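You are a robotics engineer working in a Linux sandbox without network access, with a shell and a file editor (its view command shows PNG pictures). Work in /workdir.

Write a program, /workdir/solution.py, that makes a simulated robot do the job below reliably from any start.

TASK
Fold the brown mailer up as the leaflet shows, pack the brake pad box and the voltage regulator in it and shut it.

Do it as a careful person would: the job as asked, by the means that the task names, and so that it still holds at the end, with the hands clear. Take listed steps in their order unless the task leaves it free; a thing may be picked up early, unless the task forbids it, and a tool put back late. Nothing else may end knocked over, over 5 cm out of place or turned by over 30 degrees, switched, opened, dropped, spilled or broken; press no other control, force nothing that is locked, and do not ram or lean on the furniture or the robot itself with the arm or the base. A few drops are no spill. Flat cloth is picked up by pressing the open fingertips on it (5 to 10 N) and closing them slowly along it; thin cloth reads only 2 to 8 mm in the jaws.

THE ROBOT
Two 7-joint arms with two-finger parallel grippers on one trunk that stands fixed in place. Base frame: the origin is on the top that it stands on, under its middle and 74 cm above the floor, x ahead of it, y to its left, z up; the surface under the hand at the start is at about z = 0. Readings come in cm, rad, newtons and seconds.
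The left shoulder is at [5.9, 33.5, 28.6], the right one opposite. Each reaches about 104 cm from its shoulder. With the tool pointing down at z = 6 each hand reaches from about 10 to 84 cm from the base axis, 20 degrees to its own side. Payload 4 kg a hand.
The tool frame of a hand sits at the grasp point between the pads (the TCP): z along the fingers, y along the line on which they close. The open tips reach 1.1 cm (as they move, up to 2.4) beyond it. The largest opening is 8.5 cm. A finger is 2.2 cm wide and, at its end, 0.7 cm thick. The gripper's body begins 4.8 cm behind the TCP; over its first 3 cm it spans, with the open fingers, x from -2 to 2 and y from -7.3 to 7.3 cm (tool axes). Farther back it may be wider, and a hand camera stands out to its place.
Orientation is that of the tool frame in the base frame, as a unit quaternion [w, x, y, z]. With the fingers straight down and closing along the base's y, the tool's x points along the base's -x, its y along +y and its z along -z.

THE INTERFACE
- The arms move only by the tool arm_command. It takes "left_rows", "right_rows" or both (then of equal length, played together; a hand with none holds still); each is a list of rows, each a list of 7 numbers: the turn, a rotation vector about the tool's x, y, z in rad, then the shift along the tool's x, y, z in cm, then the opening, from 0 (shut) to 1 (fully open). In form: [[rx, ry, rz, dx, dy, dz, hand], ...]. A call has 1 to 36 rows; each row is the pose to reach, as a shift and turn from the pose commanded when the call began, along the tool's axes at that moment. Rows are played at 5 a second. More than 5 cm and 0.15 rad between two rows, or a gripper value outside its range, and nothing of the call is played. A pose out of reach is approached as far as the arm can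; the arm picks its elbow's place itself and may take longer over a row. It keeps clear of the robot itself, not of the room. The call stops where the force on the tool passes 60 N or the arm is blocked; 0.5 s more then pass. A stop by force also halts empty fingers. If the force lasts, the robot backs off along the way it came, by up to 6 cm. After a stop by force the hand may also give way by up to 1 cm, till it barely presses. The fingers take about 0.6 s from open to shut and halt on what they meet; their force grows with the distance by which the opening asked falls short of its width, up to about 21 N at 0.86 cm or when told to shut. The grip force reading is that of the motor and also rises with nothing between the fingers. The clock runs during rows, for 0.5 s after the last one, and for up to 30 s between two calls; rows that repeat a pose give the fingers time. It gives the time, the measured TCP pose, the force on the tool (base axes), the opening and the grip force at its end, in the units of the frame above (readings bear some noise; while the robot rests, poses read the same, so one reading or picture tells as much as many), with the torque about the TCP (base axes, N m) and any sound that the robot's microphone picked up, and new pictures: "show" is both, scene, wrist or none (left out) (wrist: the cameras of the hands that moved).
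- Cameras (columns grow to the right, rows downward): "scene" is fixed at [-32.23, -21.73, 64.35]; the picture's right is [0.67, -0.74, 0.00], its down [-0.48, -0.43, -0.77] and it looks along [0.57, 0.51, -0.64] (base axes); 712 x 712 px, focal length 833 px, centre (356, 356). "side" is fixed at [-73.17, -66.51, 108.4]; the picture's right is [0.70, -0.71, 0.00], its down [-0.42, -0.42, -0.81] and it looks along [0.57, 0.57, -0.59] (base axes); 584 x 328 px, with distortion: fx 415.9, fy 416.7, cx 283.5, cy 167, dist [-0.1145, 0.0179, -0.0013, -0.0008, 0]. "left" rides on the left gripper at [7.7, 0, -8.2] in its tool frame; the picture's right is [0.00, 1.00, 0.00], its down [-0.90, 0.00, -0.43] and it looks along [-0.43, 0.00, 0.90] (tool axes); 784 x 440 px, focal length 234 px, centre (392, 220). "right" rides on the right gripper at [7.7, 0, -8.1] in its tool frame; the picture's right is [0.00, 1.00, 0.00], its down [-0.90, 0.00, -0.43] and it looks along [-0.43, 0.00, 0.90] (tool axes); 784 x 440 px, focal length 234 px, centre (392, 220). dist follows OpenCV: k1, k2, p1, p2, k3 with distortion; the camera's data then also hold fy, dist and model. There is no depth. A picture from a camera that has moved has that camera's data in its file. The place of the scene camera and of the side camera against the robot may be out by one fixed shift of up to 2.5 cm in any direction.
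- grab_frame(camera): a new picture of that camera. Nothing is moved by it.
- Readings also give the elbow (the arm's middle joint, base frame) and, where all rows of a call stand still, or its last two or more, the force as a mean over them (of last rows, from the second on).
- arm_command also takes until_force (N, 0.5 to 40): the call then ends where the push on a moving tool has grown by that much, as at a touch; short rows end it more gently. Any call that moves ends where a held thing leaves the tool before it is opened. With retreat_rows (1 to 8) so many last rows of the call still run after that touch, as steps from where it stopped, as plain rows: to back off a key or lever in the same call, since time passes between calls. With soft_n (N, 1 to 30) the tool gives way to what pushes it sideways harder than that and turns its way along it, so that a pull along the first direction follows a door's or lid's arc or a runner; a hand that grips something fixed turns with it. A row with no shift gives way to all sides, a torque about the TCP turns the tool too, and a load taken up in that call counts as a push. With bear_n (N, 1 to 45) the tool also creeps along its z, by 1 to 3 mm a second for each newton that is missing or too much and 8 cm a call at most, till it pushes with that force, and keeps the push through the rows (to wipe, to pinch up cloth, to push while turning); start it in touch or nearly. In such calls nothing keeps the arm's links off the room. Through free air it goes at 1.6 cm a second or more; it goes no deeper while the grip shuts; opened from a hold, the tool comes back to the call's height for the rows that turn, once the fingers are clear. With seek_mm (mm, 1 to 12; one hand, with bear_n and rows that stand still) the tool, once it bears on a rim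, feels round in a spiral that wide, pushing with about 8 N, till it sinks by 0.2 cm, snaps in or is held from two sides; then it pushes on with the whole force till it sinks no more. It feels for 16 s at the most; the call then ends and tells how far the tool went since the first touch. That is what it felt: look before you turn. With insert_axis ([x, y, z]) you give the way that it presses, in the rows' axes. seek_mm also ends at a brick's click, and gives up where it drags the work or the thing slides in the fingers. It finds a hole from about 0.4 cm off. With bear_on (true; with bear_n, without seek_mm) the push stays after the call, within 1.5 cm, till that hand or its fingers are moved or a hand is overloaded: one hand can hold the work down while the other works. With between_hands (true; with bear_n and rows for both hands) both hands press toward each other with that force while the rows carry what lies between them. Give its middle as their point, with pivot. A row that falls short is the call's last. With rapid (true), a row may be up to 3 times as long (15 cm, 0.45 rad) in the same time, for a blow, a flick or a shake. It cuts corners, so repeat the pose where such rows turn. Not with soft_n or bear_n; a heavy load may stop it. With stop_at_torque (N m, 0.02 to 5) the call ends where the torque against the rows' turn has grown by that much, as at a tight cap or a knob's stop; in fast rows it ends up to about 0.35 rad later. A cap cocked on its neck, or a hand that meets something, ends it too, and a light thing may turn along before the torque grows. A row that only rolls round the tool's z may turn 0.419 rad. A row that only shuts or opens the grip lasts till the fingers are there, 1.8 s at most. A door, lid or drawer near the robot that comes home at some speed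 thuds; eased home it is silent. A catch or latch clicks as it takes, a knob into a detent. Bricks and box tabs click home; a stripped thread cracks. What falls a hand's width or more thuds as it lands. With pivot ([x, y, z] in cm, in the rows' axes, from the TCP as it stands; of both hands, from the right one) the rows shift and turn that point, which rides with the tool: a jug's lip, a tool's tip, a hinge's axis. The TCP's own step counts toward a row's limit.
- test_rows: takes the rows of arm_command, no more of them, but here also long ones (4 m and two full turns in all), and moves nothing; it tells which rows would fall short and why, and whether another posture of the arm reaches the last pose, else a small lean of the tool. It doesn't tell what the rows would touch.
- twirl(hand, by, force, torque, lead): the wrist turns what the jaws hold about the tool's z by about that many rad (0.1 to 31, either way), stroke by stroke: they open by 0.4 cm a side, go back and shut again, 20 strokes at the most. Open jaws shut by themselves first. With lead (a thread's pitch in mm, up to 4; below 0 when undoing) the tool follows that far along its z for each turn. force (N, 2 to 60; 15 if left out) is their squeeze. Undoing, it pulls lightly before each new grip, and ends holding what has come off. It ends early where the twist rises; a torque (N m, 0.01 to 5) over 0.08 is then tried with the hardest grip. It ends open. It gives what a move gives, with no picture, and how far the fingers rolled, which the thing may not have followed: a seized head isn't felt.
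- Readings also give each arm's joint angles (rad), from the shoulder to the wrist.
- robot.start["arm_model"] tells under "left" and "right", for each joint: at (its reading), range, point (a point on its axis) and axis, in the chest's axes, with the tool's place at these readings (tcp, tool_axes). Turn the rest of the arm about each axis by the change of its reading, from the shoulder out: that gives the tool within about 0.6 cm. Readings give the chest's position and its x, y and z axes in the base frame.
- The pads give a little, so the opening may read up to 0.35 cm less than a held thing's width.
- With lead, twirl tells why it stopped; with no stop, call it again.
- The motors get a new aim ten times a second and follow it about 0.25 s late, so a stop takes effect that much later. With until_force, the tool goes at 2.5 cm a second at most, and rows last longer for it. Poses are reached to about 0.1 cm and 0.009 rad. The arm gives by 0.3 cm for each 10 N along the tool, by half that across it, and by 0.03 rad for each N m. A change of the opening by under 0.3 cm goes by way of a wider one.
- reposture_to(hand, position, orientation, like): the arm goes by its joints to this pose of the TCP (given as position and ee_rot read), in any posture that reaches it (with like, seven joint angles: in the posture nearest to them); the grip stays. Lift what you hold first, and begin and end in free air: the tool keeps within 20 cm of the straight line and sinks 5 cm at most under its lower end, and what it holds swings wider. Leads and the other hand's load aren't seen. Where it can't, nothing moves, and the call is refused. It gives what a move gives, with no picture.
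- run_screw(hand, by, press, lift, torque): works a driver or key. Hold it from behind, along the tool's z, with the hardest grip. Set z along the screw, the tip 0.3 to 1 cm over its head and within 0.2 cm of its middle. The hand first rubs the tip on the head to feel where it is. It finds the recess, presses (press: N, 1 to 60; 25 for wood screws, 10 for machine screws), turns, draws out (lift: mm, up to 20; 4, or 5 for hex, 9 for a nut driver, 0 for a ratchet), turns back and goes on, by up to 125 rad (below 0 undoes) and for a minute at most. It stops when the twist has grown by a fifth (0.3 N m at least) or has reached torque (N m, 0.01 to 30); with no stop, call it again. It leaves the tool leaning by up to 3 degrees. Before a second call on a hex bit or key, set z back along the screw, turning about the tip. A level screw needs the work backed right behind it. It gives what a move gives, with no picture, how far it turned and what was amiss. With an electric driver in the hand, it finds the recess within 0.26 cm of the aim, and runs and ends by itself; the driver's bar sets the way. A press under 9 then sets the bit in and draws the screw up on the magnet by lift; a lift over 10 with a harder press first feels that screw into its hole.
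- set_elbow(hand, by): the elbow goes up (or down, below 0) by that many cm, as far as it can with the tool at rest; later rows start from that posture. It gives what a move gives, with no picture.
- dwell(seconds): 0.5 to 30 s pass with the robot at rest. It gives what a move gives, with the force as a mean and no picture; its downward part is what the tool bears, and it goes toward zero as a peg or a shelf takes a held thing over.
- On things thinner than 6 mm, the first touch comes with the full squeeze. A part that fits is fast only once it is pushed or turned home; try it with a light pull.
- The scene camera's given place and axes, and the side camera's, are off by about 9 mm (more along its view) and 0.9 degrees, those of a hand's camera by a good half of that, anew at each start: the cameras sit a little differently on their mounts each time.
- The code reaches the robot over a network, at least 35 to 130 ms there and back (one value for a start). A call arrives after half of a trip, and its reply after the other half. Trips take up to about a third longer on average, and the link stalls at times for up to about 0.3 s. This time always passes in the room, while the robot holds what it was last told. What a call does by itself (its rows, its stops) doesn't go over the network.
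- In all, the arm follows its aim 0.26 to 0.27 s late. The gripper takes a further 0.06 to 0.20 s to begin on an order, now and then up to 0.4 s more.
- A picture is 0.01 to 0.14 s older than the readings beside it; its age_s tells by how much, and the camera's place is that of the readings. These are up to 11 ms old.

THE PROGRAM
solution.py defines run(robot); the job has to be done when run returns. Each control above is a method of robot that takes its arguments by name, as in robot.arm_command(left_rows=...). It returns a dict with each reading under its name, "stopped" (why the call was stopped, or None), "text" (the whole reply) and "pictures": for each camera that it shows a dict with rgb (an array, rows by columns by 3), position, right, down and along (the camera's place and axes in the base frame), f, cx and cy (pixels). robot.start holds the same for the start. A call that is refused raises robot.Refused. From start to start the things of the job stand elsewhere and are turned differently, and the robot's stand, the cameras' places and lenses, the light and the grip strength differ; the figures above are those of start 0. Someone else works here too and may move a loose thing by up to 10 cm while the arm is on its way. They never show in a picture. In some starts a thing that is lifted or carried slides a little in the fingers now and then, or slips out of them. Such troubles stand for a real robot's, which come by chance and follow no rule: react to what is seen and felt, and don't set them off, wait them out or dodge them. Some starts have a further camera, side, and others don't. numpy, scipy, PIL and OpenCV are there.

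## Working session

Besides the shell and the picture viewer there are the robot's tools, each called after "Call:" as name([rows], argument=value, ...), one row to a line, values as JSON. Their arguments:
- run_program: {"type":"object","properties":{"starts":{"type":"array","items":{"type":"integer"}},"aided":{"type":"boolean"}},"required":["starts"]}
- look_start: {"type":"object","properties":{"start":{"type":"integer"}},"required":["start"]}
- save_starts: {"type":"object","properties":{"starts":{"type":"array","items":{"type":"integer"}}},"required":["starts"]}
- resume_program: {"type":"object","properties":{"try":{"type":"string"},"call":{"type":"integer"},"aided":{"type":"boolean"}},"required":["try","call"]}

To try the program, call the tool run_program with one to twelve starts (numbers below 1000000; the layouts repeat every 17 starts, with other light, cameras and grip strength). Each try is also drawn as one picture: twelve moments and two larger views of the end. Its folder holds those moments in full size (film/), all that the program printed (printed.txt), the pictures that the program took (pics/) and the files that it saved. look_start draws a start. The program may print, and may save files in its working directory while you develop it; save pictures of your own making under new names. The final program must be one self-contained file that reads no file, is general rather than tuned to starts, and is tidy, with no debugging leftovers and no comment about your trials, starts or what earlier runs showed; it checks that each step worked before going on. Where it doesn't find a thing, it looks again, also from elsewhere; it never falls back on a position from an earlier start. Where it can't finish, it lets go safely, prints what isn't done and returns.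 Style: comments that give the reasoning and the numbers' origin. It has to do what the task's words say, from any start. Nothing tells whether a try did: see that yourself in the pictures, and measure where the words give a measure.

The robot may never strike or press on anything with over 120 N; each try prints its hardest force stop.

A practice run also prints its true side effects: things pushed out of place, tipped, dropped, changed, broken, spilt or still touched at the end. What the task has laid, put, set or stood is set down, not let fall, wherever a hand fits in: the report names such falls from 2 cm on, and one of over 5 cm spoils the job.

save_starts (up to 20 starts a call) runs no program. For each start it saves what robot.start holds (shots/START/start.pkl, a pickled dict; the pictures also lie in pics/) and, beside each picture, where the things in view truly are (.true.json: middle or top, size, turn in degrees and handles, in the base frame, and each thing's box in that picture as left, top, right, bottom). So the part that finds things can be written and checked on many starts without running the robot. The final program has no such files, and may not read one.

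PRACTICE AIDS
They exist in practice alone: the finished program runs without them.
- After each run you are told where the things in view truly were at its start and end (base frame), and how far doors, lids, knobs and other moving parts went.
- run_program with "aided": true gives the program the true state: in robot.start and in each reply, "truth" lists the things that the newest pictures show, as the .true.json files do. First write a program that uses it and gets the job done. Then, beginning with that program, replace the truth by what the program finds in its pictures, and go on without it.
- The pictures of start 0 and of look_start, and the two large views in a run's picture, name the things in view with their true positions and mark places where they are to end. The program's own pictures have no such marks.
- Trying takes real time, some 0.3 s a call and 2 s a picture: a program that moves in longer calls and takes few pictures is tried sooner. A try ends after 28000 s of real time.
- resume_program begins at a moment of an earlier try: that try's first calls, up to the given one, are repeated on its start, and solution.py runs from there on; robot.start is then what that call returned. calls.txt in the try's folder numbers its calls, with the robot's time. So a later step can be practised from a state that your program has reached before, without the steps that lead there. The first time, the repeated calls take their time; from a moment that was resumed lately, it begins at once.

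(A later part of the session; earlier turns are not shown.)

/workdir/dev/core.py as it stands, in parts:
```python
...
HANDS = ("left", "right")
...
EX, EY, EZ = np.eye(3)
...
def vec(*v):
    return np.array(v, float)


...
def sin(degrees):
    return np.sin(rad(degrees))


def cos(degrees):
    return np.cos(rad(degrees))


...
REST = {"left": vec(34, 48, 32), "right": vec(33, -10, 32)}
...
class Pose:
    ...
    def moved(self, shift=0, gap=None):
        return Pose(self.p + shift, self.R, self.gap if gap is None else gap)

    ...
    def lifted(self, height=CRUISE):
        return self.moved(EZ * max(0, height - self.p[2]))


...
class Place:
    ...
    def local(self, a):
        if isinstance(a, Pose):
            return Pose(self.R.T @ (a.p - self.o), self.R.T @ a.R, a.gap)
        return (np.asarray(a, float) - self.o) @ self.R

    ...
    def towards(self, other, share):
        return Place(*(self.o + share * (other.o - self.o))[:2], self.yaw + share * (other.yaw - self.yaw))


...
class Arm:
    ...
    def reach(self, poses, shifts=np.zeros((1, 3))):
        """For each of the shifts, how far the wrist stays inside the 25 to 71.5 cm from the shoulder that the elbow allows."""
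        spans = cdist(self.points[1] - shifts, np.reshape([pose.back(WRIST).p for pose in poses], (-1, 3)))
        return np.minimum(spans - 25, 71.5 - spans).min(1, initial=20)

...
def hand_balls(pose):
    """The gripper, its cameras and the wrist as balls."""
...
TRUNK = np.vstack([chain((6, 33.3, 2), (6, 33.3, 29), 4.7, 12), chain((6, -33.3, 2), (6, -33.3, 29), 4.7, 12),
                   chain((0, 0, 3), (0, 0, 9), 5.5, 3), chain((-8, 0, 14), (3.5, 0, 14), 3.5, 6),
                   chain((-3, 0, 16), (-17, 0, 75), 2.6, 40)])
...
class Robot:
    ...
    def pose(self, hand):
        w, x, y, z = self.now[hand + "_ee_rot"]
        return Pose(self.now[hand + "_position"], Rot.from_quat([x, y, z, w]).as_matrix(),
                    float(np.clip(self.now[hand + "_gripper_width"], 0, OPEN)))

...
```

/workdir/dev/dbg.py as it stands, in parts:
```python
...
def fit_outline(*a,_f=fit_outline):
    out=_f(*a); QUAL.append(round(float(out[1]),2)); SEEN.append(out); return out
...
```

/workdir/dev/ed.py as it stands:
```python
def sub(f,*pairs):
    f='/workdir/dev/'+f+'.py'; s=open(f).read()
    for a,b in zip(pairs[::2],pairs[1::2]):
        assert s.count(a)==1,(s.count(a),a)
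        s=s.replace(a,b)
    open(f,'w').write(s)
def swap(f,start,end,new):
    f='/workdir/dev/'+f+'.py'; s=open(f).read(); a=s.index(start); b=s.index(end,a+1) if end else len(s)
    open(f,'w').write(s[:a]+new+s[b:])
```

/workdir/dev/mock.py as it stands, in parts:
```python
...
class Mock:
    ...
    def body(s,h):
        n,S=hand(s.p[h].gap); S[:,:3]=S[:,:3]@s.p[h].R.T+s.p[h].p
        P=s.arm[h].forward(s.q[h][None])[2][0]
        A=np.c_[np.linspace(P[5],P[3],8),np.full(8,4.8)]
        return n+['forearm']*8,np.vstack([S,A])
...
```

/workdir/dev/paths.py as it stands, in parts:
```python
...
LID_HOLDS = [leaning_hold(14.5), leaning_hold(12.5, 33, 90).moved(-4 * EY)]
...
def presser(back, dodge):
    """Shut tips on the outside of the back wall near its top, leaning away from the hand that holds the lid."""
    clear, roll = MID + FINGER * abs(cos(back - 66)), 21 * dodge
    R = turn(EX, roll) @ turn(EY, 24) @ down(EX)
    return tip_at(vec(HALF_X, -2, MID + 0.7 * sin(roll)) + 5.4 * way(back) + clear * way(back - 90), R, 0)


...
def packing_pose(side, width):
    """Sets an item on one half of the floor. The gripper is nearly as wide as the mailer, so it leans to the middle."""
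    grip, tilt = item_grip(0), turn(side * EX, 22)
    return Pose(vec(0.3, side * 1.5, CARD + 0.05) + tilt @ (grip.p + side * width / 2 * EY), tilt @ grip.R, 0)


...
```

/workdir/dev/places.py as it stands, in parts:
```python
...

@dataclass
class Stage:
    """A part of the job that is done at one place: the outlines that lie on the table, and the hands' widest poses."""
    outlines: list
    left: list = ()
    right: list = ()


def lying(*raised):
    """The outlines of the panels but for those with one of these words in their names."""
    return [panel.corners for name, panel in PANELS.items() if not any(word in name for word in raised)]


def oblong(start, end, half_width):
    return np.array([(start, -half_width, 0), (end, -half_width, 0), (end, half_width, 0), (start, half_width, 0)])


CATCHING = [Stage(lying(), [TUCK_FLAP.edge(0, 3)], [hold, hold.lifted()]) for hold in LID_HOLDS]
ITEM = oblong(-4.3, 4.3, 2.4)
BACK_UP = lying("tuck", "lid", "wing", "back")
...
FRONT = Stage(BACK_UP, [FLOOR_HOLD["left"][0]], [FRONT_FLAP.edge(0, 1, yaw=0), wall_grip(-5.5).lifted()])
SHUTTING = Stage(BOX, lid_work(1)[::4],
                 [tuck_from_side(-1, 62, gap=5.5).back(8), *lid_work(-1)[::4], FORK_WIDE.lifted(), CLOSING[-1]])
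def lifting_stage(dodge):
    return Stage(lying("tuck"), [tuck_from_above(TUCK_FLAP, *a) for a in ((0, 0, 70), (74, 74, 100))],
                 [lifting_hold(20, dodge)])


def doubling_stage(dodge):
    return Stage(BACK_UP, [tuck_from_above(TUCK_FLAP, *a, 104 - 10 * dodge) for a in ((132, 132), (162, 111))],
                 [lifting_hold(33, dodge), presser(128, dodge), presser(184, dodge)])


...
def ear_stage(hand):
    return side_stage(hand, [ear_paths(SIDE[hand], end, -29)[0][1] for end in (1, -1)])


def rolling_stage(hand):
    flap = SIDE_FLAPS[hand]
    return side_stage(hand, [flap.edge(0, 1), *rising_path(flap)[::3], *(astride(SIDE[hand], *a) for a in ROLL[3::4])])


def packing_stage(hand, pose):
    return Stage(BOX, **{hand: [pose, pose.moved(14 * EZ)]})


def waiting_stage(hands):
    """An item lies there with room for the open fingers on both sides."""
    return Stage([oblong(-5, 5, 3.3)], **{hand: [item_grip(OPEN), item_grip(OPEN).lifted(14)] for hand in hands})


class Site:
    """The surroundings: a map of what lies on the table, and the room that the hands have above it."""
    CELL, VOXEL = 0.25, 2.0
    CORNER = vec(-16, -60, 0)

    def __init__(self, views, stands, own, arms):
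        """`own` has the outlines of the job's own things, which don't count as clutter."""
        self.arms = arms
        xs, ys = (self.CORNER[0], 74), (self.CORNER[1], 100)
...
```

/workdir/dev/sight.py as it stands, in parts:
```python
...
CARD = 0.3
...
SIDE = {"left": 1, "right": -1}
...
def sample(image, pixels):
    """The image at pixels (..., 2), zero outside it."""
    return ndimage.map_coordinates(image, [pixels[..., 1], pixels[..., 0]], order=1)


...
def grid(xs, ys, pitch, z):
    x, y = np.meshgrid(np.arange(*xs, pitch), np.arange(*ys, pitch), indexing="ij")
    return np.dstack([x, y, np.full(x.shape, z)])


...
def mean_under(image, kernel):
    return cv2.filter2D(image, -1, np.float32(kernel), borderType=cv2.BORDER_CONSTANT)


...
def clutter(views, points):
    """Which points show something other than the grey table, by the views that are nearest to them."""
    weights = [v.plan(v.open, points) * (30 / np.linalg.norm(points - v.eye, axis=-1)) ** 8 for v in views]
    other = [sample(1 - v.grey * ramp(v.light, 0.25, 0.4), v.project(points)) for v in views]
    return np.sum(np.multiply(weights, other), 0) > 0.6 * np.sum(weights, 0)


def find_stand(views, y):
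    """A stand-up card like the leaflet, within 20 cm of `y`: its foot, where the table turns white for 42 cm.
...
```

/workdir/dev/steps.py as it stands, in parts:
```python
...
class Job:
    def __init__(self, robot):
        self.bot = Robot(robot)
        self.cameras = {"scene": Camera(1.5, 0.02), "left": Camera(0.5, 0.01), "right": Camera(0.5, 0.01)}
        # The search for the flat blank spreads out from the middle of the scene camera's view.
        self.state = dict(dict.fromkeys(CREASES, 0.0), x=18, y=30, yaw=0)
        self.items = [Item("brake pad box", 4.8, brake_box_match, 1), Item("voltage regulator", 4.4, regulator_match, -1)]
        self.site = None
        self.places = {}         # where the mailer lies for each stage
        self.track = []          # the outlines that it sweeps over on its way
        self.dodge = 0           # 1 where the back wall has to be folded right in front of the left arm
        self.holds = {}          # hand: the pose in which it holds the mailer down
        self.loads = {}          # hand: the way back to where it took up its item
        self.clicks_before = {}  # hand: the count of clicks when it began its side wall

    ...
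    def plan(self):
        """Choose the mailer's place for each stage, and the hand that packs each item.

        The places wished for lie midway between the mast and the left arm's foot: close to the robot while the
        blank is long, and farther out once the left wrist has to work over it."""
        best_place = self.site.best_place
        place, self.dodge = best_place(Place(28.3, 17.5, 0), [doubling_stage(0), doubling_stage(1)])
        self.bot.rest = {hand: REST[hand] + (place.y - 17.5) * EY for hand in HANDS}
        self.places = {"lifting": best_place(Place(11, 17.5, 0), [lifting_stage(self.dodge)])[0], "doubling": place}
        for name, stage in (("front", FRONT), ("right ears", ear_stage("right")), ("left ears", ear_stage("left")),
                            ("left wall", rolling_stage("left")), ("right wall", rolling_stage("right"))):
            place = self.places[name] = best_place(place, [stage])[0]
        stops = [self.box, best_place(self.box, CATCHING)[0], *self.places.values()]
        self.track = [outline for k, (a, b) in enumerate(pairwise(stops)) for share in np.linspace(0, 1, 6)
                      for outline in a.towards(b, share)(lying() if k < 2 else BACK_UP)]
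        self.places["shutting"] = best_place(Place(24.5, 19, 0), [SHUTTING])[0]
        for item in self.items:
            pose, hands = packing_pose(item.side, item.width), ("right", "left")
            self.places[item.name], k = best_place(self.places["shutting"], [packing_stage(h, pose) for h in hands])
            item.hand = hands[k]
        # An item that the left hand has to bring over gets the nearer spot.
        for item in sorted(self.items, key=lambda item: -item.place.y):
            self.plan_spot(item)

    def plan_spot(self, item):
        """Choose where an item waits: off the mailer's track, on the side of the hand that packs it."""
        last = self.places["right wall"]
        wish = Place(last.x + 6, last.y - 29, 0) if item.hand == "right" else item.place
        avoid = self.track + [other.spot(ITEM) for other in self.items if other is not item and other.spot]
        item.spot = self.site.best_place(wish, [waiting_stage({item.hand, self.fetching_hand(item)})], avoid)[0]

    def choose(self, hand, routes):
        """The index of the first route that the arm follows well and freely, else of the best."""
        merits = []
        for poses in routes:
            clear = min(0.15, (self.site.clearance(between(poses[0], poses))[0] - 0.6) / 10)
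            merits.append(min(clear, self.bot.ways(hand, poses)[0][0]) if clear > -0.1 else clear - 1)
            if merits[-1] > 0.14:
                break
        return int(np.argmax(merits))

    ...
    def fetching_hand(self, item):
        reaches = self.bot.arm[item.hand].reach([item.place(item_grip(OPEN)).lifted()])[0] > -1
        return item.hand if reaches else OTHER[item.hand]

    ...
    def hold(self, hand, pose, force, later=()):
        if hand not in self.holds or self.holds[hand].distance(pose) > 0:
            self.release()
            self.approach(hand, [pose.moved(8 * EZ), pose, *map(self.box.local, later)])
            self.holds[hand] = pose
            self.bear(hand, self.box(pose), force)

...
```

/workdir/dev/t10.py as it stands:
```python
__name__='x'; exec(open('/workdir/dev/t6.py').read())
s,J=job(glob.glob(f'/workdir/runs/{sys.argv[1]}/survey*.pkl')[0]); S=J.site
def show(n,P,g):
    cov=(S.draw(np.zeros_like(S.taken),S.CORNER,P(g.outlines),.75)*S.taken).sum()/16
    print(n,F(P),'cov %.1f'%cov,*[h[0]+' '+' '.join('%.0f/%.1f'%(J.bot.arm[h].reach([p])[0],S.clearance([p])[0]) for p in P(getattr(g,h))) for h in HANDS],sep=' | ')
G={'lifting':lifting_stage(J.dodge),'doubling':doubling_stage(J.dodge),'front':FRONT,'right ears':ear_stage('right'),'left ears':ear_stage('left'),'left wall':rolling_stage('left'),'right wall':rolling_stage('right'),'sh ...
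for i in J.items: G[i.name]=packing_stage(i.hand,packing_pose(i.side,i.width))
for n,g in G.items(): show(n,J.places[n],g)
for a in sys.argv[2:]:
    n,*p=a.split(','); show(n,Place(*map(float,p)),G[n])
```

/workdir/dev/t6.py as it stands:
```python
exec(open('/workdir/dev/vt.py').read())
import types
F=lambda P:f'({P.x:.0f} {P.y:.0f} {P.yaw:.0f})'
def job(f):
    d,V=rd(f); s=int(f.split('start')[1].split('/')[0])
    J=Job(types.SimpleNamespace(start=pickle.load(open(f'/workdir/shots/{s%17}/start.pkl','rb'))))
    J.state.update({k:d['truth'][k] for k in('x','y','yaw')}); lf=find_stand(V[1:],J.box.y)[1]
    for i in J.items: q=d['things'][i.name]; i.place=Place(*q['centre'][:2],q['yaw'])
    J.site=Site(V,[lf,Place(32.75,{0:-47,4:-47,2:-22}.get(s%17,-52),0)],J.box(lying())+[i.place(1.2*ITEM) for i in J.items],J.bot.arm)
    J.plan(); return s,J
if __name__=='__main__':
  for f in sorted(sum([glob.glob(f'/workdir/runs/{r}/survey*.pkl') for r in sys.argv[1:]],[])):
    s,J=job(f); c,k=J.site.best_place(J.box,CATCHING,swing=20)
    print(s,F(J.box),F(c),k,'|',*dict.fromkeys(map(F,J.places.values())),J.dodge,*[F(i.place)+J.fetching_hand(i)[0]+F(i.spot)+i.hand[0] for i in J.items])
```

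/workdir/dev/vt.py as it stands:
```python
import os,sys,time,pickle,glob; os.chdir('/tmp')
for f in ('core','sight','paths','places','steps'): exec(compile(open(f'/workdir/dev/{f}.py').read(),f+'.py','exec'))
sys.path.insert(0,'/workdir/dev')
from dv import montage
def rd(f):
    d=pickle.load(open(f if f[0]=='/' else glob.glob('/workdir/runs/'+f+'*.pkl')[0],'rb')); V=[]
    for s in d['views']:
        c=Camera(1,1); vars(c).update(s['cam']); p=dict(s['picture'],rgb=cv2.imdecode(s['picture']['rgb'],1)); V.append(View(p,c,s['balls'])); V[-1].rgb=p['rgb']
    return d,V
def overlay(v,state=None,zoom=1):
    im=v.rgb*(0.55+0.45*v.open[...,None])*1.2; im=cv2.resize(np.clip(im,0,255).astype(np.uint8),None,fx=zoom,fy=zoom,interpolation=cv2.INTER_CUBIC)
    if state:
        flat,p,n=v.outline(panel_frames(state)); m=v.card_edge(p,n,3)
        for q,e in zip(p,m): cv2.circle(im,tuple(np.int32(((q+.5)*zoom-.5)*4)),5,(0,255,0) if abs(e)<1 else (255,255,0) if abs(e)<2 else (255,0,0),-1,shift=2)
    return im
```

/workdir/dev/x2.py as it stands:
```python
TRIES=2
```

```bash
cd /workdir/dev; cat > /tmp/e.py <<'EOF'
from ed import *
swap('places','class Site',None,'''def shortfall(margin, needed, wanted):
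    """What a lack of margin costs, in cm of detour."""
    return 20 * np.maximum(0, needed - margin) + 4 * np.maximum(0, wanted - margin)


class Site:
    """The surroundings: a map of what lies on the table, and the room that the hands have above it."""
    CELL, VOXEL = 0.25, 2.0
    CORNER = vec(-16, -60, 0)

    def __init__(self, views, stands, own, arms):
        """`own` has the outlines of the job's own things, which don't count as clutter."""
        self.arms = arms
        xs, ys = (self.CORNER[0], 74), (self.CORNER[1], 100)
        self.taken = clutter(views, grid(xs, ys, self.CELL, CARD))
        self.taken = self.taken * (1 - self.paint(own, 1))
        points = np.stack([grid(xs, ys, self.VOXEL, z) for z in np.arange(0, 60, self.VOXEL)], 2)
        # The robot stops its hands about 2 cm short of its own body.
        self.room = np.min([np.linalg.norm(points - ball[:3], axis=-1) - ball[3] - 2 for ball in TRUNK], 0)
        for stand in stands:
            # A stand-up card is 42 cm wide, 19 deep and 27 high, and leans back by 28 degrees.
            x, y, z = np.moveaxis(stand.local(points), -1, 0)
            self.room = np.minimum(self.room, np.max([z * sin(28) - (x - 1) * cos(28), abs(y) - 22, z - 27], 0))
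            self.taken = np.maximum(self.taken, self.paint([stand(oblong(0, 20, 21))], 0.5))

    def paint(self, outlines, border=0, about=None):
        """The outlines, widened by `border`, as a map of the table or of so many cells `about` the origin."""
        image = np.zeros((2 * about + 1,) * 2 if about else self.taken.shape, np.float32)
        for outline in outlines:
            cells = outline / self.CELL + (about or -self.CORNER / self.CELL)
            cells = [np.int32(np.round(cells[:, 1::-1]))]
            cv2.fillPoly(image, cells, 1)
            cv2.polylines(image, cells, True, 1, int(2 * border / self.CELL))
        return image

    def clearance(self, poses, shifts=np.zeros((1, 3))):
        """The least room, for each of the shifts, between a hand at these poses and what stands around."""
        balls = np.vstack([hand_balls(pose) for pose in poses])
        cells = (balls[:, :3] + shifts[:, None] - self.CORNER) / self.VOXEL
        return (ndimage.map_coordinates(self.room, cells.T, order=1, mode="nearest").T - balls[:, 3]).min(1)

    def best_place(self, wish, stages, avoid=(), swing=70):
        """The place nearest to `wish` where one of the stages lies on bare table, within reach and with room
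        for the hands. Gives it with that stage's index; earlier stages are preferred."""
        moves = grid((round(5 - wish.x), 40 - wish.x), (-40, 41), 1, 0).reshape(-1, 3)
        spots, taken = wish.o + moves, self.taken + self.paint(avoid) + 0.2 * self.paint(avoid, 2.5)
        least, best = np.inf, None
        for (index, stage), angle in product(enumerate(stages), sorted(range(-swing, swing + 1, 5), key=abs)):
            turned = Place(0, 0, wish.yaw + angle)
            shape = sum(self.paint(turned(stage.outlines), border, 120) for border in (0, 0.75))
            covered = sample(mean_under(taken, shape), (spots - self.CORNER)[:, 1::-1] / self.CELL) * self.CELL ** 2
            # In cm of detour, moving at all counts 16, a degree 0.4, and a square cm of clutter 5, or twice that
            # if it lies under the outline itself.
            cost = np.linalg.norm(moves, axis=1) + 16 * (moves.any(1) | (angle != 0)) + 0.4 * abs(angle)
            cost += 5 * covered + index
            for hand in HANDS:
                cost += 2 * shortfall(self.arms[hand].reach(turned(getattr(stage, hand)), spots), 0.7, 1.5)
            hopeful = cost < min(least, cost.min() + 60)
            if hopeful.any():
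                room = self.clearance(turned([*stage.left, *stage.right]), spots[hopeful])
                cost = cost[hopeful] + shortfall(room, 0, 1.5)
                if cost.min() < least:
                    least, best = cost.min(), (Place(*spots[hopeful][cost.argmin(), :2], turned.yaw), index)
        return best
''')
sub('core','''"""For each of the shifts, how far the wrist stays inside the 25 to 71.5 cm from the shoulder that the elbow allows."""''',
'''"""For each of the shifts, how far the wrist stays within 24.5 to 73 cm of the shoulder, the elbow's range."""''','spans - 25, 71.5 - spans','spans - 24.5, 73 - spans')
sub('steps','.lifted()])[0] > -1','.lifted()])[0] > 0.5')
EOF
PYTHONPATH=. python3 /tmp/e.py; sed -i 's/S.draw(np.zeros_like(S.taken),S.CORNER,P(g.outlines),.75)/S.paint(P(g.outlines),.75)/' t10.py; python3 t10.py 054_start2; python3 t10.py 050_start10; timeout 500 python3 t6.py '054*' '053*' '046*' '050_start1?'; ./B x2.py
```

```text
lifting | (19 36 55) | cov 0.0 | l 20/7.7 3/7.0 | r 16/1.7
doubling | (31 34 0) | cov 0.0 | l 2/5.9 2/7.2 | r 20/6.4 5/1.6 7/1.8
front | (35 30 5) | cov 0.0 | l 8/5.3 | r 11/1.5 5/13.5
right ears | (32 34 -10) | cov 2.5 | l 7/6.2 9/7.6 | r 16/-0.0 9/0.5 2/7.6
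left ears | (31 34 0) | cov 0.0 | l 18/1.7 20/12.5 6/9.5 | r 7/8.9 2/7.7
left wall | (31 34 0) | cov 0.0 | l 14/8.3 20/7.9 20/11.3 18/14.7 13/12.1 7/10.4 6/9.5 | r 7/8.9 2/7.7
right wall | (31 34 0) | cov 0.0 | l 5/8.7 6/9.5 | r 20/5.2 13/1.8 17/6.1 20/9.6 19/11.4 9/9.8 2/7.7
shutting | (24 29 -5) | cov 0.1 | l 17/9.1 20/13.9 20/11.8 20/11.6 20/11.5 20/10.8 17/6.6 | r 7/4.7 5/3.5 5/8.9 9/7.6 11/7.1 11/7.2 8/9.3 1/5.4 8/2.0
brake pad box | (24 29 -5) | cov 0.1 | l  | r 17/1.6 14/1.6
voltage regulator | (30 30 -5) | cov 0.0 | l 2/6.8 7/6.8 | r 
lifting | (11 24 0) | cov 0.0 | l 16/2.2 2/4.2 | r 20/1.6
doubling | (28 18 0) | cov 0.0 | l 5/10.8 5/11.6 | r 10/4.6 19/2.0 20/2.3
front | (28 18 0) | cov 0.0 | l 2/7.0 | r 20/6.3 18/16.2
right ears | (28 18 0) | cov 0.0 | l 2/7.0 1/8.2 | r 10/2.8 20/6.3 18/16.2
left ears | (30 18 10) | cov 0.0 | l 14/0.1 2/0.2 1/7.4 | r 20/6.6 17/18.0
left wall | (31 20 10) | cov 0.0 | l 2/5.5 11/5.6 8/8.4 4/6.4 2/8.3 4/7.3 2/6.4 | r 19/5.6 16/18.1
right wall | (31 20 10) | cov 0.0 | l 3/5.6 2/6.4 | r 19/3.3 12/3.2 14/6.5 15/10.3 20/8.1 20/6.5 16/18.1
shutting | (24 19 0) | cov 0.0 | l 20/3.8 15/9.0 14/7.1 13/7.1 13/7.0 13/8.1 8/-0.1 | r 8/1.8 7/1.8 4/6.4 7/5.3 8/6.7 8/6.7 5/6.1 8/11.6 17/9.3
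brake pad box | (24 19 0) | cov 0.0 | l  | r 20/9.7 20/9.7
voltage regulator | (24 19 0) | cov 0.0 | l  | r 9/6.6 6/6.7
0 (8 16 15) (8 16 15) 0 | (11 24 0) (28 18 0) (24 19 0) 1 (32 4 8)r(31 -20 0)r (26 47 -15)l(34 -12 0)r
1 (14 13 11) (9 13 11) 0 | (11 24 0) (28 18 0) (24 19 0) 1 (29 -4 -26)r(33 -22 0)r (32 39 150)l(34 -12 0)r
11 (14 16 25) (10 16 25) 0 | (15 20 -15) (28 18 0) (24 19 0) 1 (34 -12 97)r(33 -22 0)r (26 38 170)l(34 -12 0)r
5 (6 18 3) (6 18 3) 0 | (12 22 -5) (28 18 0) (24 19 0) 1 (22 -6 5)r(33 -22 0)r (23 37 -102)l(34 -12 0)r
6 (13 16 4) (9 17 14) 0 | (13 22 0) (28 18 0) (24 19 0) 1 (31 -2 -40)r(33 -22 0)r (19 42 27)l(34 -12 0)r
8 (10 17 26) (10 17 26) 0 | (14 22 0) (28 18 0) (24 19 0) 1 (32 -1 85)r(33 -22 0)r (31 38 -52)l(34 -12 0)r
10 (12 16 17) (8 15 17) 0 | (11 24 0) (28 18 0) (30 18 10) (31 20 10) (24 19 0) 1 (30 -3 85)r(37 -20 0)r (25 42 49)l(37 -10 0)r
12 (12 17 -23) (12 17 -23) 0 | (13 22 -15) (28 18 0) (24 19 0) 1 (29 -4 29)r(33 -22 0)r (34 36 81)l(34 -12 0)r
13 (9 18 10) (9 18 10) 0 | (15 22 0) (28 18 0) (24 19 0) 1 (34 -3 -90)r(33 -22 0)r (27 36 -18)l(34 -12 0)r
14 (6 16 -8) (6 16 -8) 0 | (11 24 0) (28 18 0) (24 19 0) 1 (30 0 14)r(33 -22 0)r (21 41 147)l(34 -12 0)r
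15 (10 16 8) (6 16 8) 0 | (11 24 0) (28 18 0) (28 18 -5) (29 18 0) (24 19 0) 1 (24 -5 -17)r(33 -22 0)r (21 40 -83)l(35 -12 0)r
16 (8 16 14) (8 16 14) 0 | (13 20 -20) (28 18 0) (24 19 0) 1 (27 -2 12)r(33 -22 0)r (22 37 -36)l(34 -12 0)r
17 (8 16 15) (8 16 15) 0 | (11 24 0) (28 18 0) (24 19 0) 1 (32 4 8)r(31 -20 0)r (26 47 -15)l(34 -12 0)r
18 (14 13 11) (10 14 11) 0 | (11 24 0) (28 18 0) (24 19 0) 1 (29 -4 -26)r(33 -22 0)r (32 39 150)l(34 -12 0)r
0 (8 16 15) (8 16 15) 0 | (11 24 0) (28 18 0) (24 19 0) 1 (32 4 8)r(31 -20 0)r (26 47 -15)l(34 -12 0)r
2 (16 54 5) (11 52 5) 1 | (19 36 55) (31 34 0) (35 30 5) (32 34 -10) (24 29 -5) (30 30 -5) 1 (30 29 98)r(31 4 5)r (29 73 155)l(29 76 155)l
28 (14 16 25) (11 16 25) 0 | (11 24 0) (28 18 0) (24 19 0) 1 (34 -12 97)r(33 -22 0)r (26 38 170)l(34 -12 0)r
4 (10 17 -2) (10 17 -2) 0 | (11 24 0) (28 18 0) (24 19 0) 1 (33 -4 -15)r(31 -20 0)r (19 45 132)l(34 -12 0)r
19 (16 54 5) (10 53 5) 1 | (20 36 55) (31 34 0) (35 30 5) (32 34 -10) (30 34 0) (24 30 -10) (28 31 -10) 1 (30 29 98)r(31 4 5)r (29 73 155)l(29 76 155)l
2 (16 54 5) (11 52 5) 1 | (19 36 55) (31 34 0) (35 30 5) (32 34 -10) (24 29 -5) (30 30 -5) 1 (30 29 98)r(31 4 5)r (29 73 155)l(29 76 155)l
```

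```bash
cd /workdir/dev; sed -i 's/cost += 5 \* covered + index/cost += 5 * covered + 16 * index/; s/# In cm of detour, moving at all counts 16, a degree 0.4, and a square cm of clutter 5, or twice that/# In cm of detour, moving at all or a later stage counts 16, a degree 0.4, and a square cm of clutter 5,/; s/# if it lies under the outline itself./# or twice that if it lies under the outline itself./' places.py; python3 t10.py 050_start10; python3 t10.py 050_start15; timeout 500 python3 t6.py '054*' '053*' '046_start1*' '050_start1[05]'; ./B x2.py
```

```text
lifting | (11 18 0) | cov 0.0 | l 18/2.8 5/8.7 | r 20/1.9
doubling | (28 18 0) | cov 0.0 | l 1/9.0 1/10.0 | r 20/4.9 11/1.9 13/2.1
front | (28 18 0) | cov 0.0 | l 2/7.0 | r 20/6.3 18/16.2
right ears | (28 18 0) | cov 0.0 | l 2/7.0 1/8.2 | r 10/2.8 20/6.3 18/16.2
left ears | (30 18 10) | cov 0.0 | l 14/0.1 2/0.2 1/7.4 | r 20/6.6 17/18.0
left wall | (31 20 10) | cov 0.0 | l 2/5.5 11/5.6 8/8.4 4/6.4 2/8.3 4/7.3 2/6.4 | r 19/5.6 16/18.1
right wall | (31 20 10) | cov 0.0 | l 3/5.6 2/6.4 | r 19/3.3 12/3.2 14/6.5 15/10.3 20/8.1 20/6.5 16/18.1
shutting | (24 19 0) | cov 0.0 | l 20/3.8 15/9.0 14/7.1 13/7.1 13/7.0 13/8.1 8/-0.1 | r 8/1.8 7/1.8 4/6.4 7/5.3 8/6.7 8/6.7 5/6.1 8/11.6 17/9.3
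brake pad box | (24 19 0) | cov 0.0 | l  | r 20/9.7 20/9.7
voltage regulator | (24 19 0) | cov 0.0 | l  | r 9/6.6 6/6.7
lifting | (11 18 0) | cov 0.0 | l 18/2.2 5/8.7 | r 20/1.9
doubling | (28 18 0) | cov 0.0 | l 1/9.0 1/10.0 | r 20/4.9 11/0.9 13/1.1
front | (28 18 0) | cov 0.0 | l 2/7.7 | r 20/6.3 18/16.2
right ears | (28 18 -5) | cov 0.0 | l 3/7.1 2/8.0 | r 7/1.1 20/5.6 18/15.2
left ears | (28 18 -5) | cov 0.0 | l 19/-0.3 7/2.6 2/8.0 | r 20/8.5 18/15.2
left wall | (28 18 -5) | cov 0.0 | l 4/5.5 14/5.3 11/8.7 7/7.8 4/8.3 4/8.7 2/8.0 | r 20/8.5 18/15.2
right wall | (29 18 0) | cov 0.0 | l 3/6.8 2/7.7 | r 13/5.0 2/4.4 5/8.1 7/11.7 14/9.6 20/8.0 18/16.7
shutting | (24 19 0) | cov 0.0 | l 20/6.7 15/9.4 13/8.6 13/8.3 13/8.3 13/8.7 8/-0.1 | r 8/1.8 7/1.8 4/6.4 7/5.3 8/6.7 8/6.7 5/6.1 8/11.6 17/9.3
brake pad box | (24 19 0) | cov 0.0 | l  | r 20/9.7 20/9.7
voltage regulator | (24 19 0) | cov 0.0 | l  | r 9/6.6 6/6.7
1 (14 13 11) (9 13 11) 0 | (11 18 0) (28 18 0) (24 19 0) 0 (29 -4 -26)r(33 -22 0)r (32 39 150)l(34 -12 0)r
11 (14 16 25) (10 16 25) 0 | (11 16 0) (28 18 0) (24 19 0) 0 (34 -12 97)r(33 -22 0)r (26 38 170)l(34 -12 0)r
10 (12 16 17) (8 15 17) 0 | (11 18 0) (28 18 0) (30 18 10) (31 20 10) (24 19 0) 0 (30 -3 85)r(37 -20 0)r (25 42 49)l(37 -10 0)r
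15 (10 16 8) (6 16 8) 0 | (11 18 0) (28 18 0) (28 18 -5) (29 18 0) (24 19 0) 0 (24 -5 -17)r(33 -22 0)r (21 40 -83)l(35 -12 0)r
0 (8 16 15) (8 16 15) 0 | (11 18 0) (28 18 0) (24 19 0) 0 (32 4 8)r(31 -20 0)r (26 47 -15)l(34 -12 0)r
2 (16 54 5) (11 52 5) 1 | (19 36 55) (31 34 0) (35 30 5) (32 34 -10) (24 29 -5) (32 21 -5) 1 (30 29 98)r(9 -8 0)r (29 73 155)l(31 4 5)r
28 (14 16 25) (11 16 25) 0 | (11 18 0) (28 18 0) (24 19 0) 0 (34 -12 97)r(33 -22 0)r (26 38 170)l(34 -12 0)r
4 (10 17 -2) (10 17 -2) 0 | (11 18 0) (28 18 0) (24 19 0) 0 (33 -4 -15)r(31 -20 0)r (19 45 132)l(34 -12 0)r
19 (16 54 5) (10 53 5) 1 | (20 36 55) (31 34 0) (35 30 5) (32 34 -10) (30 34 0) (24 30 -10) (32 21 -10) 1 (30 29 98)r(9 -8 0)r (29 73 155)l(31 4 5)r
2 (16 54 5) (11 52 5) 1 | (19 36 55) (31 34 0) (35 30 5) (32 34 -10) (24 29 -5) (32 21 -5) 1 (30 29 98)r(10 -8 10)r (29 73 155)l(31 4 5)r
```

```bash
cd /workdir/dev; cat > /tmp/e.py <<'EOF'
from ed import *
sub('places','cost += 5 * covered + 16 * index','cost += 5 * covered + stage.drawback',
'''moving at all or a later stage counts 16, a degree 0.4, and a square cm of clutter 5,
            # or twice that if it''','''moving at all counts 16, a degree 0.4, and a square cm of clutter 5, or twice that
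            # if it''',"Gives it with that stage's index; earlier stages are preferred.","Gives it with that stage's index.",
'''    right: list = ()
''','''    right: list = ()
    drawback: float = 0  # against another way of doing it, in cm of detour
''','presser(184, dodge)])','presser(184, dodge)], 16 * dodge)',
'[hold, hold.lifted()]) for hold in LID_HOLDS]','[hold, hold.lifted()], 4 * k) for k, hold in enumerate(LID_HOLDS)]',
'**{hand: [pose, pose.moved(14 * EZ)]})','**{hand: [pose, pose.moved(14 * EZ)]}, drawback=hand == "left")')
EOF
PYTHONPATH=. python3 /tmp/e.py; timeout 500 python3 t6.py '054*' '053_start4'; ./B x2.py
```

```text
4 (10 17 -2) (10 17 -2) 0 | (11 18 0) (28 18 0) (24 19 0) 0 (33 -4 -15)r(31 -20 0)r (19 45 132)l(34 -12 0)r
19 (16 54 5) (10 53 5) 1 | (20 36 55) (31 34 0) (35 30 5) (32 34 -10) (30 34 0) (24 30 -10) (28 31 -10) 1 (30 29 98)r(31 4 5)r (29 73 155)l(29 76 155)l
2 (16 54 5) (11 52 5) 1 | (19 36 55) (31 34 0) (35 30 5) (32 34 -10) (24 29 -5) (30 30 -5) 1 (30 29 98)r(31 4 5)r (29 73 155)l(29 76 155)l
```

Call:
run_program(starts=[2,19], aided=true)

```text
start 2: the program ran to its end; ended at 208 s after 64 calls; force stops 0; side effects: none; picture: runs/055_start2/film.png
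truly, at the start (base frame, cm): brown mailer middle [16.2, 53.8, 0.2], turned -85.0 degrees; brake pad box middle [30.5, 28.6, 0.9], turned 98.0 degrees; brown mailer inside top [16.6, 53.8, 0.3], turned -85.0 degrees; voltage regulator middle [29.0, 73.3, 0.9], turned 155.0 degrees; blue plug middle [23.2, 4.9, 0.7], turned -90.0 degrees; blue plug middle [23.2, 10.1, 0.7], turned -90.0 degrees; wiring chart middle [42.4, -22.0, 13.3], turned -90.0 degrees; red plug middle [23.2, 13.4, 0.7], turned -90.0 degrees; brown mailer left inner wall middle [14.6, 72.6, 0.2], turned to -0.0 degrees (shut 90.0, open 0.0); brown mailer left wall top middle [14.9, 69.2, 0.2], turned to -0.0 degrees (shut 90.0, open 0.0); red plug middle [23.2, 18.6, 0.7], turned -90.0 degrees; brown mailer left front ear middle [7.2, 63.8, 0.2], turned to -0.0 degrees (shut 90.0, open 0.0); brown mailer left outer wall middle [15.2, 65.7, 0.2], turned to -0.0 degrees (shut 90.0, open 0.0); blue lead middle [11.5, 7.5, 0.3]; brown mailer left back ear middle [23.4, 65.2, 0.2], turned to 0.0 degrees (shut 90.0, open 0.0); red lead middle [11.4, 16.0, 0.3]
truly, at the end (base frame, cm): brown mailer middle [16.2, 53.8, 0.2], turned -85.0 degrees; brake pad box middle [30.5, 28.5, 0.9], turned 98.0 degrees; brown mailer inside top [16.6, 53.8, 0.3], turned -85.0 degrees; voltage regulator middle [29.0, 73.3, 0.9], turned 155.0 degrees; brown mailer left lid wing middle [31.7, 65.1, 0.2], turned to 0.0 degrees (shut 90.0, open 0.0); brown mailer lid middle [32.6, 55.2, 0.2], turned to -0.0 degrees (shut 90.0, open 0.0); blue plug middle [23.2, 4.9, 0.7], turned -90.0 degrees; brown mailer tuck flap middle [40.3, 55.8, 0.2], turned to -0.0 degrees (shut 90.0, open 0.0); blue plug middle [23.2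, 10.1, 0.7], turned -90.0 degrees; brown mailer left back ear middle [23.4, 65.2, 0.2], turned to 0.0 degrees (shut 90.0, open 0.0); red plug middle [23.2, 13.4, 0.7], turned -90.0 degrees; brown mailer back wall middle [24.5, 54.5, 0.2], turned to -0.0 degrees (shut 90.0, open 0.0); red plug middle [23.2, 18.6, 0.7], turned -90.0 degrees; mailer leaflet middle [53.0, 42.9, 13.3], turned -91.0 degrees; brown mailer right lid wing middle [33.4, 45.2, 0.2], turned to 0.0 degrees (shut 90.0, open 0.0); brown mailer left outer wall middle [15.2, 65.7, 0.2], turned to -0.0 degrees (shut 90.0, open 0.0)
truly, parts that move: brown mailer left inner wall turns from 90 (shut) to 0 (open) degrees: -0 at the start, -0 to -0 on the way, -0 at the end; brown mailer left wall top turns from 90 (shut) to 0 (open) degrees: -0 at the start, -0 to -0 on the way, -0 at the end; brown mailer left front ear turns from 90 (shut) to 0 (open) degrees: -0 at the start, -0 to -0 on the way, -0 at the end; brown mailer left outer wall turns from 90 (shut) to 0 (open) degrees: -0 at the start, -0 to -0 on the way, -0 at the end; brown mailer left back ear turns from 90 (shut) to 0 (open) degrees: 0 at the start, 0 to 0 on the way, 0 at the end; brown mailer right lid wing turns from 90 (shut) to 0 (open) degrees: 0 at the start, 0 to 0 on the way, 0 at the end; brown mailer lid turns from 90 (shut) to 0 (open) degrees: -0 at the start, -0 to -0 on the way, -0 at the end; brown mailer right back ear turns from 90 (shut) to 0 (open) degrees: 0 at the start, 0 to 0 on the way, 0 at the end
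Trying to set the brake pad box aside: stopped in row 18 (left hand): the arm was blocked (hand on something outside); the commanded pose is now the measured one
Trying to set the brake pad box aside: stopped in row 18 (right hand): the arm was blocked (hand on something outside); the commanded pose is now the measured one
Not done: set the brake pad box aside; set the voltage regulator aside; fold up the back wall; fold up the front wall; fold in the right front ear; fold in the right back ear; fold in the left front ear; fold in the left back ear; roll over the left side wall; roll over the right side wall; pack the brake pad box; pack the voltage regulator; shut the lid

start 19: the program ran to its end; ended at 216 s after 66 calls; force stops 0; side effects: none; picture: runs/055_start19/film.png
truly, at the start (base frame, cm): brown mailer middle [16.2, 53.8, 0.2], turned -85.0 degrees; brake pad box middle [30.5, 28.6, 0.9], turned 98.0 degrees; brown mailer inside top [16.6, 53.8, 0.3], turned -85.0 degrees; voltage regulator middle [29.0, 73.3, 0.9], turned 155.0 degrees; blue plug middle [23.2, 4.9, 0.7], turned -90.0 degrees; blue plug middle [23.2, 10.1, 0.7], turned -90.0 degrees; red plug middle [23.2, 13.4, 0.7], turned -90.0 degrees; wiring chart middle [42.4, -22.0, 13.3], turned -90.0 degrees; red plug middle [23.2, 18.6, 0.7], turned -90.0 degrees; brown mailer left inner wall middle [14.6, 72.6, 0.2], turned to -0.0 degrees (shut 90.0, open 0.0); brown mailer left wall top middle [14.9, 69.2, 0.2], turned to -0.0 degrees (shut 90.0, open 0.0); brown mailer left front ear middle [7.2, 63.8, 0.2], turned to -0.0 degrees (shut 90.0, open 0.0); brown mailer left outer wall middle [15.2, 65.7, 0.2], turned to -0.0 degrees (shut 90.0, open 0.0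); blue lead middle [11.5, 7.5, 0.3]; brown mailer left back ear middle [23.4, 65.2, 0.2], turned to 0.0 degrees (shut 90.0, open 0.0); red lead middle [11.4, 16.0, 0.3]
truly, at the end (base frame, cm): brown mailer middle [16.2, 53.8, 0.2], turned -85.0 degrees; brake pad box middle [30.2, 28.6, 0.9], turned 96.0 degrees; brown mailer inside top [16.6, 53.8, 0.3], turned -85.0 degrees; voltage regulator middle [29.0, 73.3, 0.9], turned 155.0 degrees; brown mailer left lid wing middle [31.7, 65.1, 0.2], turned to 0.0 degrees (shut 90.0, open 0.0); blue plug middle [23.2, 4.9, 0.7], turned -90.0 degrees; blue plug middle [23.2, 10.1, 0.7], turned -90.0 degrees; brown mailer lid middle [32.6, 55.2, 0.2], turned to -0.0 degrees (shut 90.0, open 0.0); red plug middle [23.2, 13.4, 0.7], turned -90.0 degrees; brown mailer left back ear middle [23.4, 65.2, 0.2], turned to 0.0 degrees (shut 90.0, open 0.0); brown mailer tuck flap middle [40.3, 55.8, 0.2], turned to -0.0 degrees (shut 90.0, open 0.0); red plug middle [23.2, 18.6, 0.7], turned -90.0 degrees; brown mailer back wall middle [24.5, 54.5, 0.2], turned to -0.0 degrees (shut 90.0, open 0.0); brown mailer left outer wall middle [15.2, 65.7, 0.2], turned to -0.0 degrees (shut 90.0, open 0.0); mailer leaflet middle [53.0, 42.9, 13.3], turned -91.0 degrees; brown mailer left wall top middle [14.9, 69.2, 0.2], turned to -0.0 degrees (shut 90.0, open 0.0)
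truly, parts that move: brown mailer left inner wall turns from 90 (shut) to 0 (open) degrees: -0 at the start, -0 to -0 on the way, -0 at the end; brown mailer left wall top turns from 90 (shut) to 0 (open) degrees: -0 at the start, -0 to -0 on the way, -0 at the end; brown mailer left front ear turns from 90 (shut) to 0 (open) degrees: -0 at the start, -0 to -0 on the way, -0 at the end; brown mailer left outer wall turns from 90 (shut) to 0 (open) degrees: -0 at the start, -0 to -0 on the way, -0 at the end; brown mailer left back ear turns from 90 (shut) to 0 (open) degrees: 0 at the start, 0 to 0 on the way, 0 at the end; brown mailer right lid wing turns from 90 (shut) to 0 (open) degrees: 0 at the start, 0 to 0 on the way, 0 at the end; brown mailer lid turns from 90 (shut) to 0 (open) degrees: -0 at the start, -0 to -0 on the way, -0 at the end; brown mailer right back ear turns from 90 (shut) to 0 (open) degrees: 0 at the start, 0 to 0 on the way, 0 at the end
Trying to set the brake pad box aside: the table is not felt under the load
Trying to set the brake pad box aside: the table is not felt under the load
Not done: set the brake pad box aside; set the voltage regulator aside; fold up the back wall; fold up the front wall; fold in the right front ear; fold in the right back ear; fold in the left front ear; fold in the left back ear; roll over the left side wall; roll over the right side wall; pack the brake pad box; pack the voltage regulator; shut the lid
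```

```bash
cd /workdir/dev; grep -h SURVEY ../runs/055*/log.txt; ./L s2 21:140 | cut -c1-260; ./L s19 21:40 | cut -c1-215
```

```text
  SURVEY 0.87 (16.2 53.8 5) [0.04, 0.03, -0.11] stands (43.8 41.9 -1) (33.0 -21.2 0) places (21.0 39.5 55) (31.3 34.5 0) (36.3 29.5 0) (32.3 34.5 -10) (34.3 34.5 10) (22.5 30.0 -10) (26.5 36.0 -10) 1 (30.0 31.1 279)>(28.3 3.5 -30)r (29.8 73.0 155)>(29.8 77.0 155)l
  SURVEY 0.83 (16.3 53.7 5) [0.08, -0.1, 0.15] stands (43.8 42.3 -1) (33.4 -20.8 0) places (21.0 39.5 55) (31.3 33.5 0) (36.3 29.5 0) (33.3 34.5 -10) (34.3 34.5 10) (32.3 34.5 0) (23.5 30.0 -10) (26.5 36.0 -10) 1 (30.1 31.0 279)>(10.3 -8.5 10)r (29.5 72.9 155)>(29.5 76.9 155)l
== 055_start2
 SURVEY 0.83 (16.3 53.7 5) [0.08, -0.1, 0.15] stands (43.8 42.3 -1) (33.4 -20.8 0) places (21.0 39.5 55) (31.3 33.5 0) (36.3 29.5 0) (33.3 34.5 -10) (34.3 34.5 10) (32.3 34.5 0) (23.5 30.0 -10) (26.5 36.0 -10) 1 (30.1 31.0 279)>(1
STEP 21 set the brake pad box aside 47.9 104
 23 set_aside:1273 R [30.2 -19.1 33.8] err[-0.06 -0.4 -0.11] w8.50
 27 ITEM 30.5 28.5 278 ERR [-0.1 0.01] 0.0
 31 ITEM 30.5 28.5 278 ERR [-0.1 0.01] 0.0
 32 pick:1226 L [30.7 27.5 9.6] w6.65
 33 pick:1227 L [30.7 27.4 2.4] err[0.05 -0.05 -0.39] w6.65
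 34 pick:1230 L [30.7 27.5 2.5] F[-0 -0 2] w4.80
 35 set_down:1254 L [17.4 3.8 6.2] err[6.06 12.14 2.26] rot0.40 F[1 3 1] w4.80 STOP in row 18 (left hand): the arm was blocked (hand on something outside); the comman stops so far: 1 | brake [16.3 4.2 4.6] 168.0
PRINT Trying to set the brake pad box aside: stopped in row 18 (left hand): the arm was blocked (hand on something outside); the commanded pose is now the measured one
 36 set_down:1254 L [30.7 27.4 3.7] w4.80 stops so far: 1 | brake [30.6 28.6 2.1] 98.0
 37 set_down:1255 L [30.7 27.4 2.5] err[0 -0.05 1.03] w4.80 touch stops so far: 1 | brake [30.5 28.6 0.9] 98.0
 38 let_go:1373 L [30.9 25.9 5.2] w6.82 stops so far: 1
 39 park:318 L [34.1 63.9 31.9] w6.82 stops so far: 1
 40 park:318 R [32.8 6.2 31.8] err[-0.25 0.24 -0.21] w8.50 stops so far: 1
 42 travel:349 R [21.9 22.2 19.8] err[-0.08 0.23 -0.19] w8.50 stops so far: 1
 43 views_from:1087 R [22 21.9 20.1] w8.50 stops so far: 1
 45 park:318 R [33.2 5.7 32.1] err[0.15 -0.27 0.12] w8.50 stops so far: 1
 46 park:318 L [34 64 32] w8.50 stops so far: 1
 48 travel:349 L [29.9 70.7 20.2] err[-0.08 0.02 0.25] w8.50 stops so far: 1
 49 views_from:1087 L [30.1 70.6 19.9] w8.50 stops so far: 1
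 51 park:318 L [34 63.8 31.8] err[0.01 -0.17 -0.17] w8.50 stops so far: 1
 52 LOOK q[0.84] 16.3 53.7 5 ERR 0.07 -0.05 0.13
 54 travel:349 R [30.6 27.5 11.8] w8.50 stops so far: 1
 55 ITEM 30.4 28.4 278 ERR [-0.21 0.16] 0.0
 56 pick:1226 R [30.4 27.3 9.8] w6.60 stops so far: 1
 57 pick:1227 R [30.5 27.4 2.8] w6.60 stops so far: 1
 58 pick:1230 R [30.5 27.4 2.8] w4.83 stops so far: 1
 59 set_down:1254 R [17 3.9 6.2] err[5.65 12.21 2.26] rot0.35 F[1 2 -1] w4.83 STOP in row 18 (right hand): the arm was blocked (hand on something outside); the comma stops so far: 2 | brake [15.9 4.3 4.2] 172.0
PRINT Trying to set the brake pad box aside: stopped in row 18 (right hand): the arm was blocked (hand on something outside); the commanded pose is now the measured one
 60 set_down:1254 R [30.6 27.5 4.1] F[1 -1 -2] w4.83 stops so far: 2 | brake [30.4 28.7 2.2] 98.0
 61 set_down:1255 R [30.7 27.3 2.8] err[0.15 -0.07 0.96] w4.83 touch stops so far: 2 | brake [30.5 28.5 0.9] 98.0
 62 let_go:1373 R [30.9 25.9 5.5] err[0.19 -0.08 0.07] w6.83 stops so far: 2
 63 park:318 R [33 5.7 32.2] err[-0.01 -0.26 0.24] w6.79 stops so far: 2
PRINT Not done: set the brake pad box aside; set the voltage regulator aside; fold up the back wall; fold up the front wall; fold in the right front ear; fold in the right back ear; fold in the left front ear; fold in the left bac
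END 63 294 F=nan B=-0 L=-0 T=-0 lFe=-0 rFe=-0 lBe=0 rBe=0 lO=-0 lT=-0 lI=-0 rO=-0 rT=-0 rI=-0 lW=0 rW=0 x=16 y=54 yaw=5
== 055_start19
 SURVEY 0.87 (16.2 53.8 5) [0.04, 0.03, -0.11] stands (43.8 41.9 -1) (33.0 -21.2 0) places (21.0 39.5 55) (31.3 34.5 0) (36.3 29.5 0) (32.3 34.5 -10) (34.3 34.5 10) (22.5 30.0 -10) (26.5 36.0 -10) 1 (30.0 31.1 279)>
STEP 21 set the brake pad box aside 50.4 107
 23 set_aside:1273 R [29.9 -18 34.1] w8.50
 27 ITEM 30.1 28.8 281 ERR [0.22 0.34] 3.0
 31 ITEM 30.2 28.6 276 ERR [0.05 0.25] -2.0
 32 pick:1226 L [30.4 28.1 9.8] w6.65
 33 pick:1227 L [30.3 28.2 2.9] w6.65
 34 pick:1230 L [30.3 28.2 2.9] w4.84
 35 set_down:1254 L [28.7 3.2 4.1] w4.84 | brake [28.3 3.5 2.1] 151.0
 36 set_down:1255 L [28.7 3.2 4 ] err[-0.06 -0.05 2.06] w4.79 touch
PRINT Trying to set the brake pad box aside: the table is not felt under the load
 37 set_down:1254 L [30.3 28.2 4.1] w4.79 | brake [30.3 28.7 2.1] 97.0
 38 set_down:1255 L [30.3 28.2 3.1] err[0.02 0.09 1.13] w4.79 touch | brake [30.3 28.7 1.1] 97.0
 39 let_go:1373 L [30.4 27.5 6 ] w6.85
```

```bash
cd /workdir/dev; cat > /tmp/e.py <<'EOF'
from ed import *
sub('places','''@dataclass
class Stage:''','''Choice = namedtuple("Choice", "cost place index")


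@dataclass
class Stage:''',"Gives it with that stage's index.","Gives it with its cost and that stage's index.",
'least, best = np.inf, None','best = Choice(np.inf, wish, 0)','min(least, cost.min() + 60)','min(best.cost, cost.min() + 60)',
'''                if cost.min() < least:
                    least, best = cost.min(), (Place(*spots[hopeful][cost.argmin(), :2], turned.yaw), index)
''','''                if cost.min() < best.cost:
                    best = Choice(cost.min(), Place(*spots[hopeful][cost.argmin(), :2], turned.yaw), index)
''','drawback=hand == "left")','drawback=10 * (hand == "left"))')
swap('steps','        best_place = self.site.best_place','    def choose','''        best_place = self.site.best_place
        _, place, self.dodge = best_place(Place(28.3, 17.5, 0), [doubling_stage(0), doubling_stage(1)])
        self.bot.rest = {hand: REST[hand] + (place.y - 17.5) * EY for hand in HANDS}
        self.places = {"lifting": best_place(Place(11, 17.5, 0), [lifting_stage(self.dodge)]).place, "doubling": place}
        for name, stage in (("front", FRONT), ("right ears", ear_stage("right")), ("left ears", ear_stage("left")),
                            ("left wall", rolling_stage("left")), ("right wall", rolling_stage("right"))):
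            place = self.places[name] = best_place(place, [stage]).place
        stops = [self.box, best_place(self.box, CATCHING).place, *self.places.values()]
        track = [outline for k, (a, b) in enumerate(pairwise(stops)) for share in np.linspace(0, 1, 6)
                 for outline in a.towards(b, share)(lying() if k < 2 else BACK_UP)]
        self.places["shutting"] = best_place(Place(24.5, 19, 0), [SHUTTING]).place
        # An item that the left hand has to bring over gets the nearer spot.
        for item in sorted(self.items, key=lambda item: -item.place.y):
            options = [self.packing_plan(replace(item, hand=hand), track) for hand in HANDS]
            _, item.hand, item.spot, self.places[item.name] = min(options, key=lambda option: option[0])
            track.append(item.spot(ITEM))

    def packing_plan(self, item, track):
        """(cost, the item's hand, a spot on that hand's side and off the track, the mailer's place for packing)"""
        last, side = self.places["right wall"], SIDE[item.hand]
        hands = {item.hand, self.fetching_hand(item)}
        spot = self.site.best_place(Place(last.x + 6, last.y + 29 * side, 0), [waiting_stage(hands)], track)
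        box = self.site.best_place(self.places["shutting"], [packing_stage(item.hand, packing_pose(item.side, item.width))])
        return spot.cost + box.cost, item.hand, spot.place, box.place

''')
sub('steps','''        self.track = []          # the outlines that it sweeps over on its way
''','')
EOF
PYTHONPATH=. python3 /tmp/e.py; python3 - <<'EOF'
s=open('/workdir/dev/t6.py').read()
s=s.replace("lf=find_stand(V[1:],J.box.y)[1]","lf=find_stand(V[1:],J.box.y)[1]\n    if 'errors' in d:\n        for v,e in zip(V,d['errors']): v.camera.error=e\n    else:\n        cams=[V[0].camera,V[1].camera,V[-1].camera]\n        for k,v in enumerate(V): v.camera=cams[0 if k==0 else 2 if k>=len(V)-2 else 1]\n        fit_outline(V,J.state,{'x':.1,'y':.1,'yaw':.2},cams)")
s=s.replace("    J.plan(); return","    pp=J.packing_plan; J.costs=[]\n    def p2(*a): o=pp(*a); J.costs.append(o[1][0]+'%.0f'%o[0]); return o\n    J.packing_plan=p2\n    J.plan(); return").replace("for i in J.items])","for i in J.items],*J.costs)")
open('/workdir/dev/t6.py','w').write(s)
EOF
grep -n 'J.costs' t6.py | head -3; timeout 550 python3 t6.py '055*' '054*' '053*' '050_start1[05]'
```

```text
16:    pp=J.packing_plan; J.costs=[]
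17:    def p2(*a): o=pp(*a); J.costs.append(o[1][0]+'%.0f'%o[0]); return o
23:    print(s,F(J.box),F(c),k,'|',*dict.fromkeys(map(F,J.places.values())),J.dodge,*[F(i.place)+J.fetching_hand(i)[0]+F(i.spot)+i.hand[0] for i in J.items],*J.costs)Traceback (most recent call last):
  File "/workdir/dev/t6.py", line 1, in <module>
    exec(open('/workdir/dev/vt.py').read())
    ~~~~^^^^^^^^^^^^^^^^^^^^^^^^^^^^^^^^^^^
  File "<string>", line 2, in <module>
  File "places.py", line 6, in <module>
    J=Job(types.SimpleNamespace(start=pickle.load(open(f'/workdir/shots/{s%17}/start.pkl','rb'))))
         ^^^^^^^^^^
NameError: name 'namedtuple' is not defined
```

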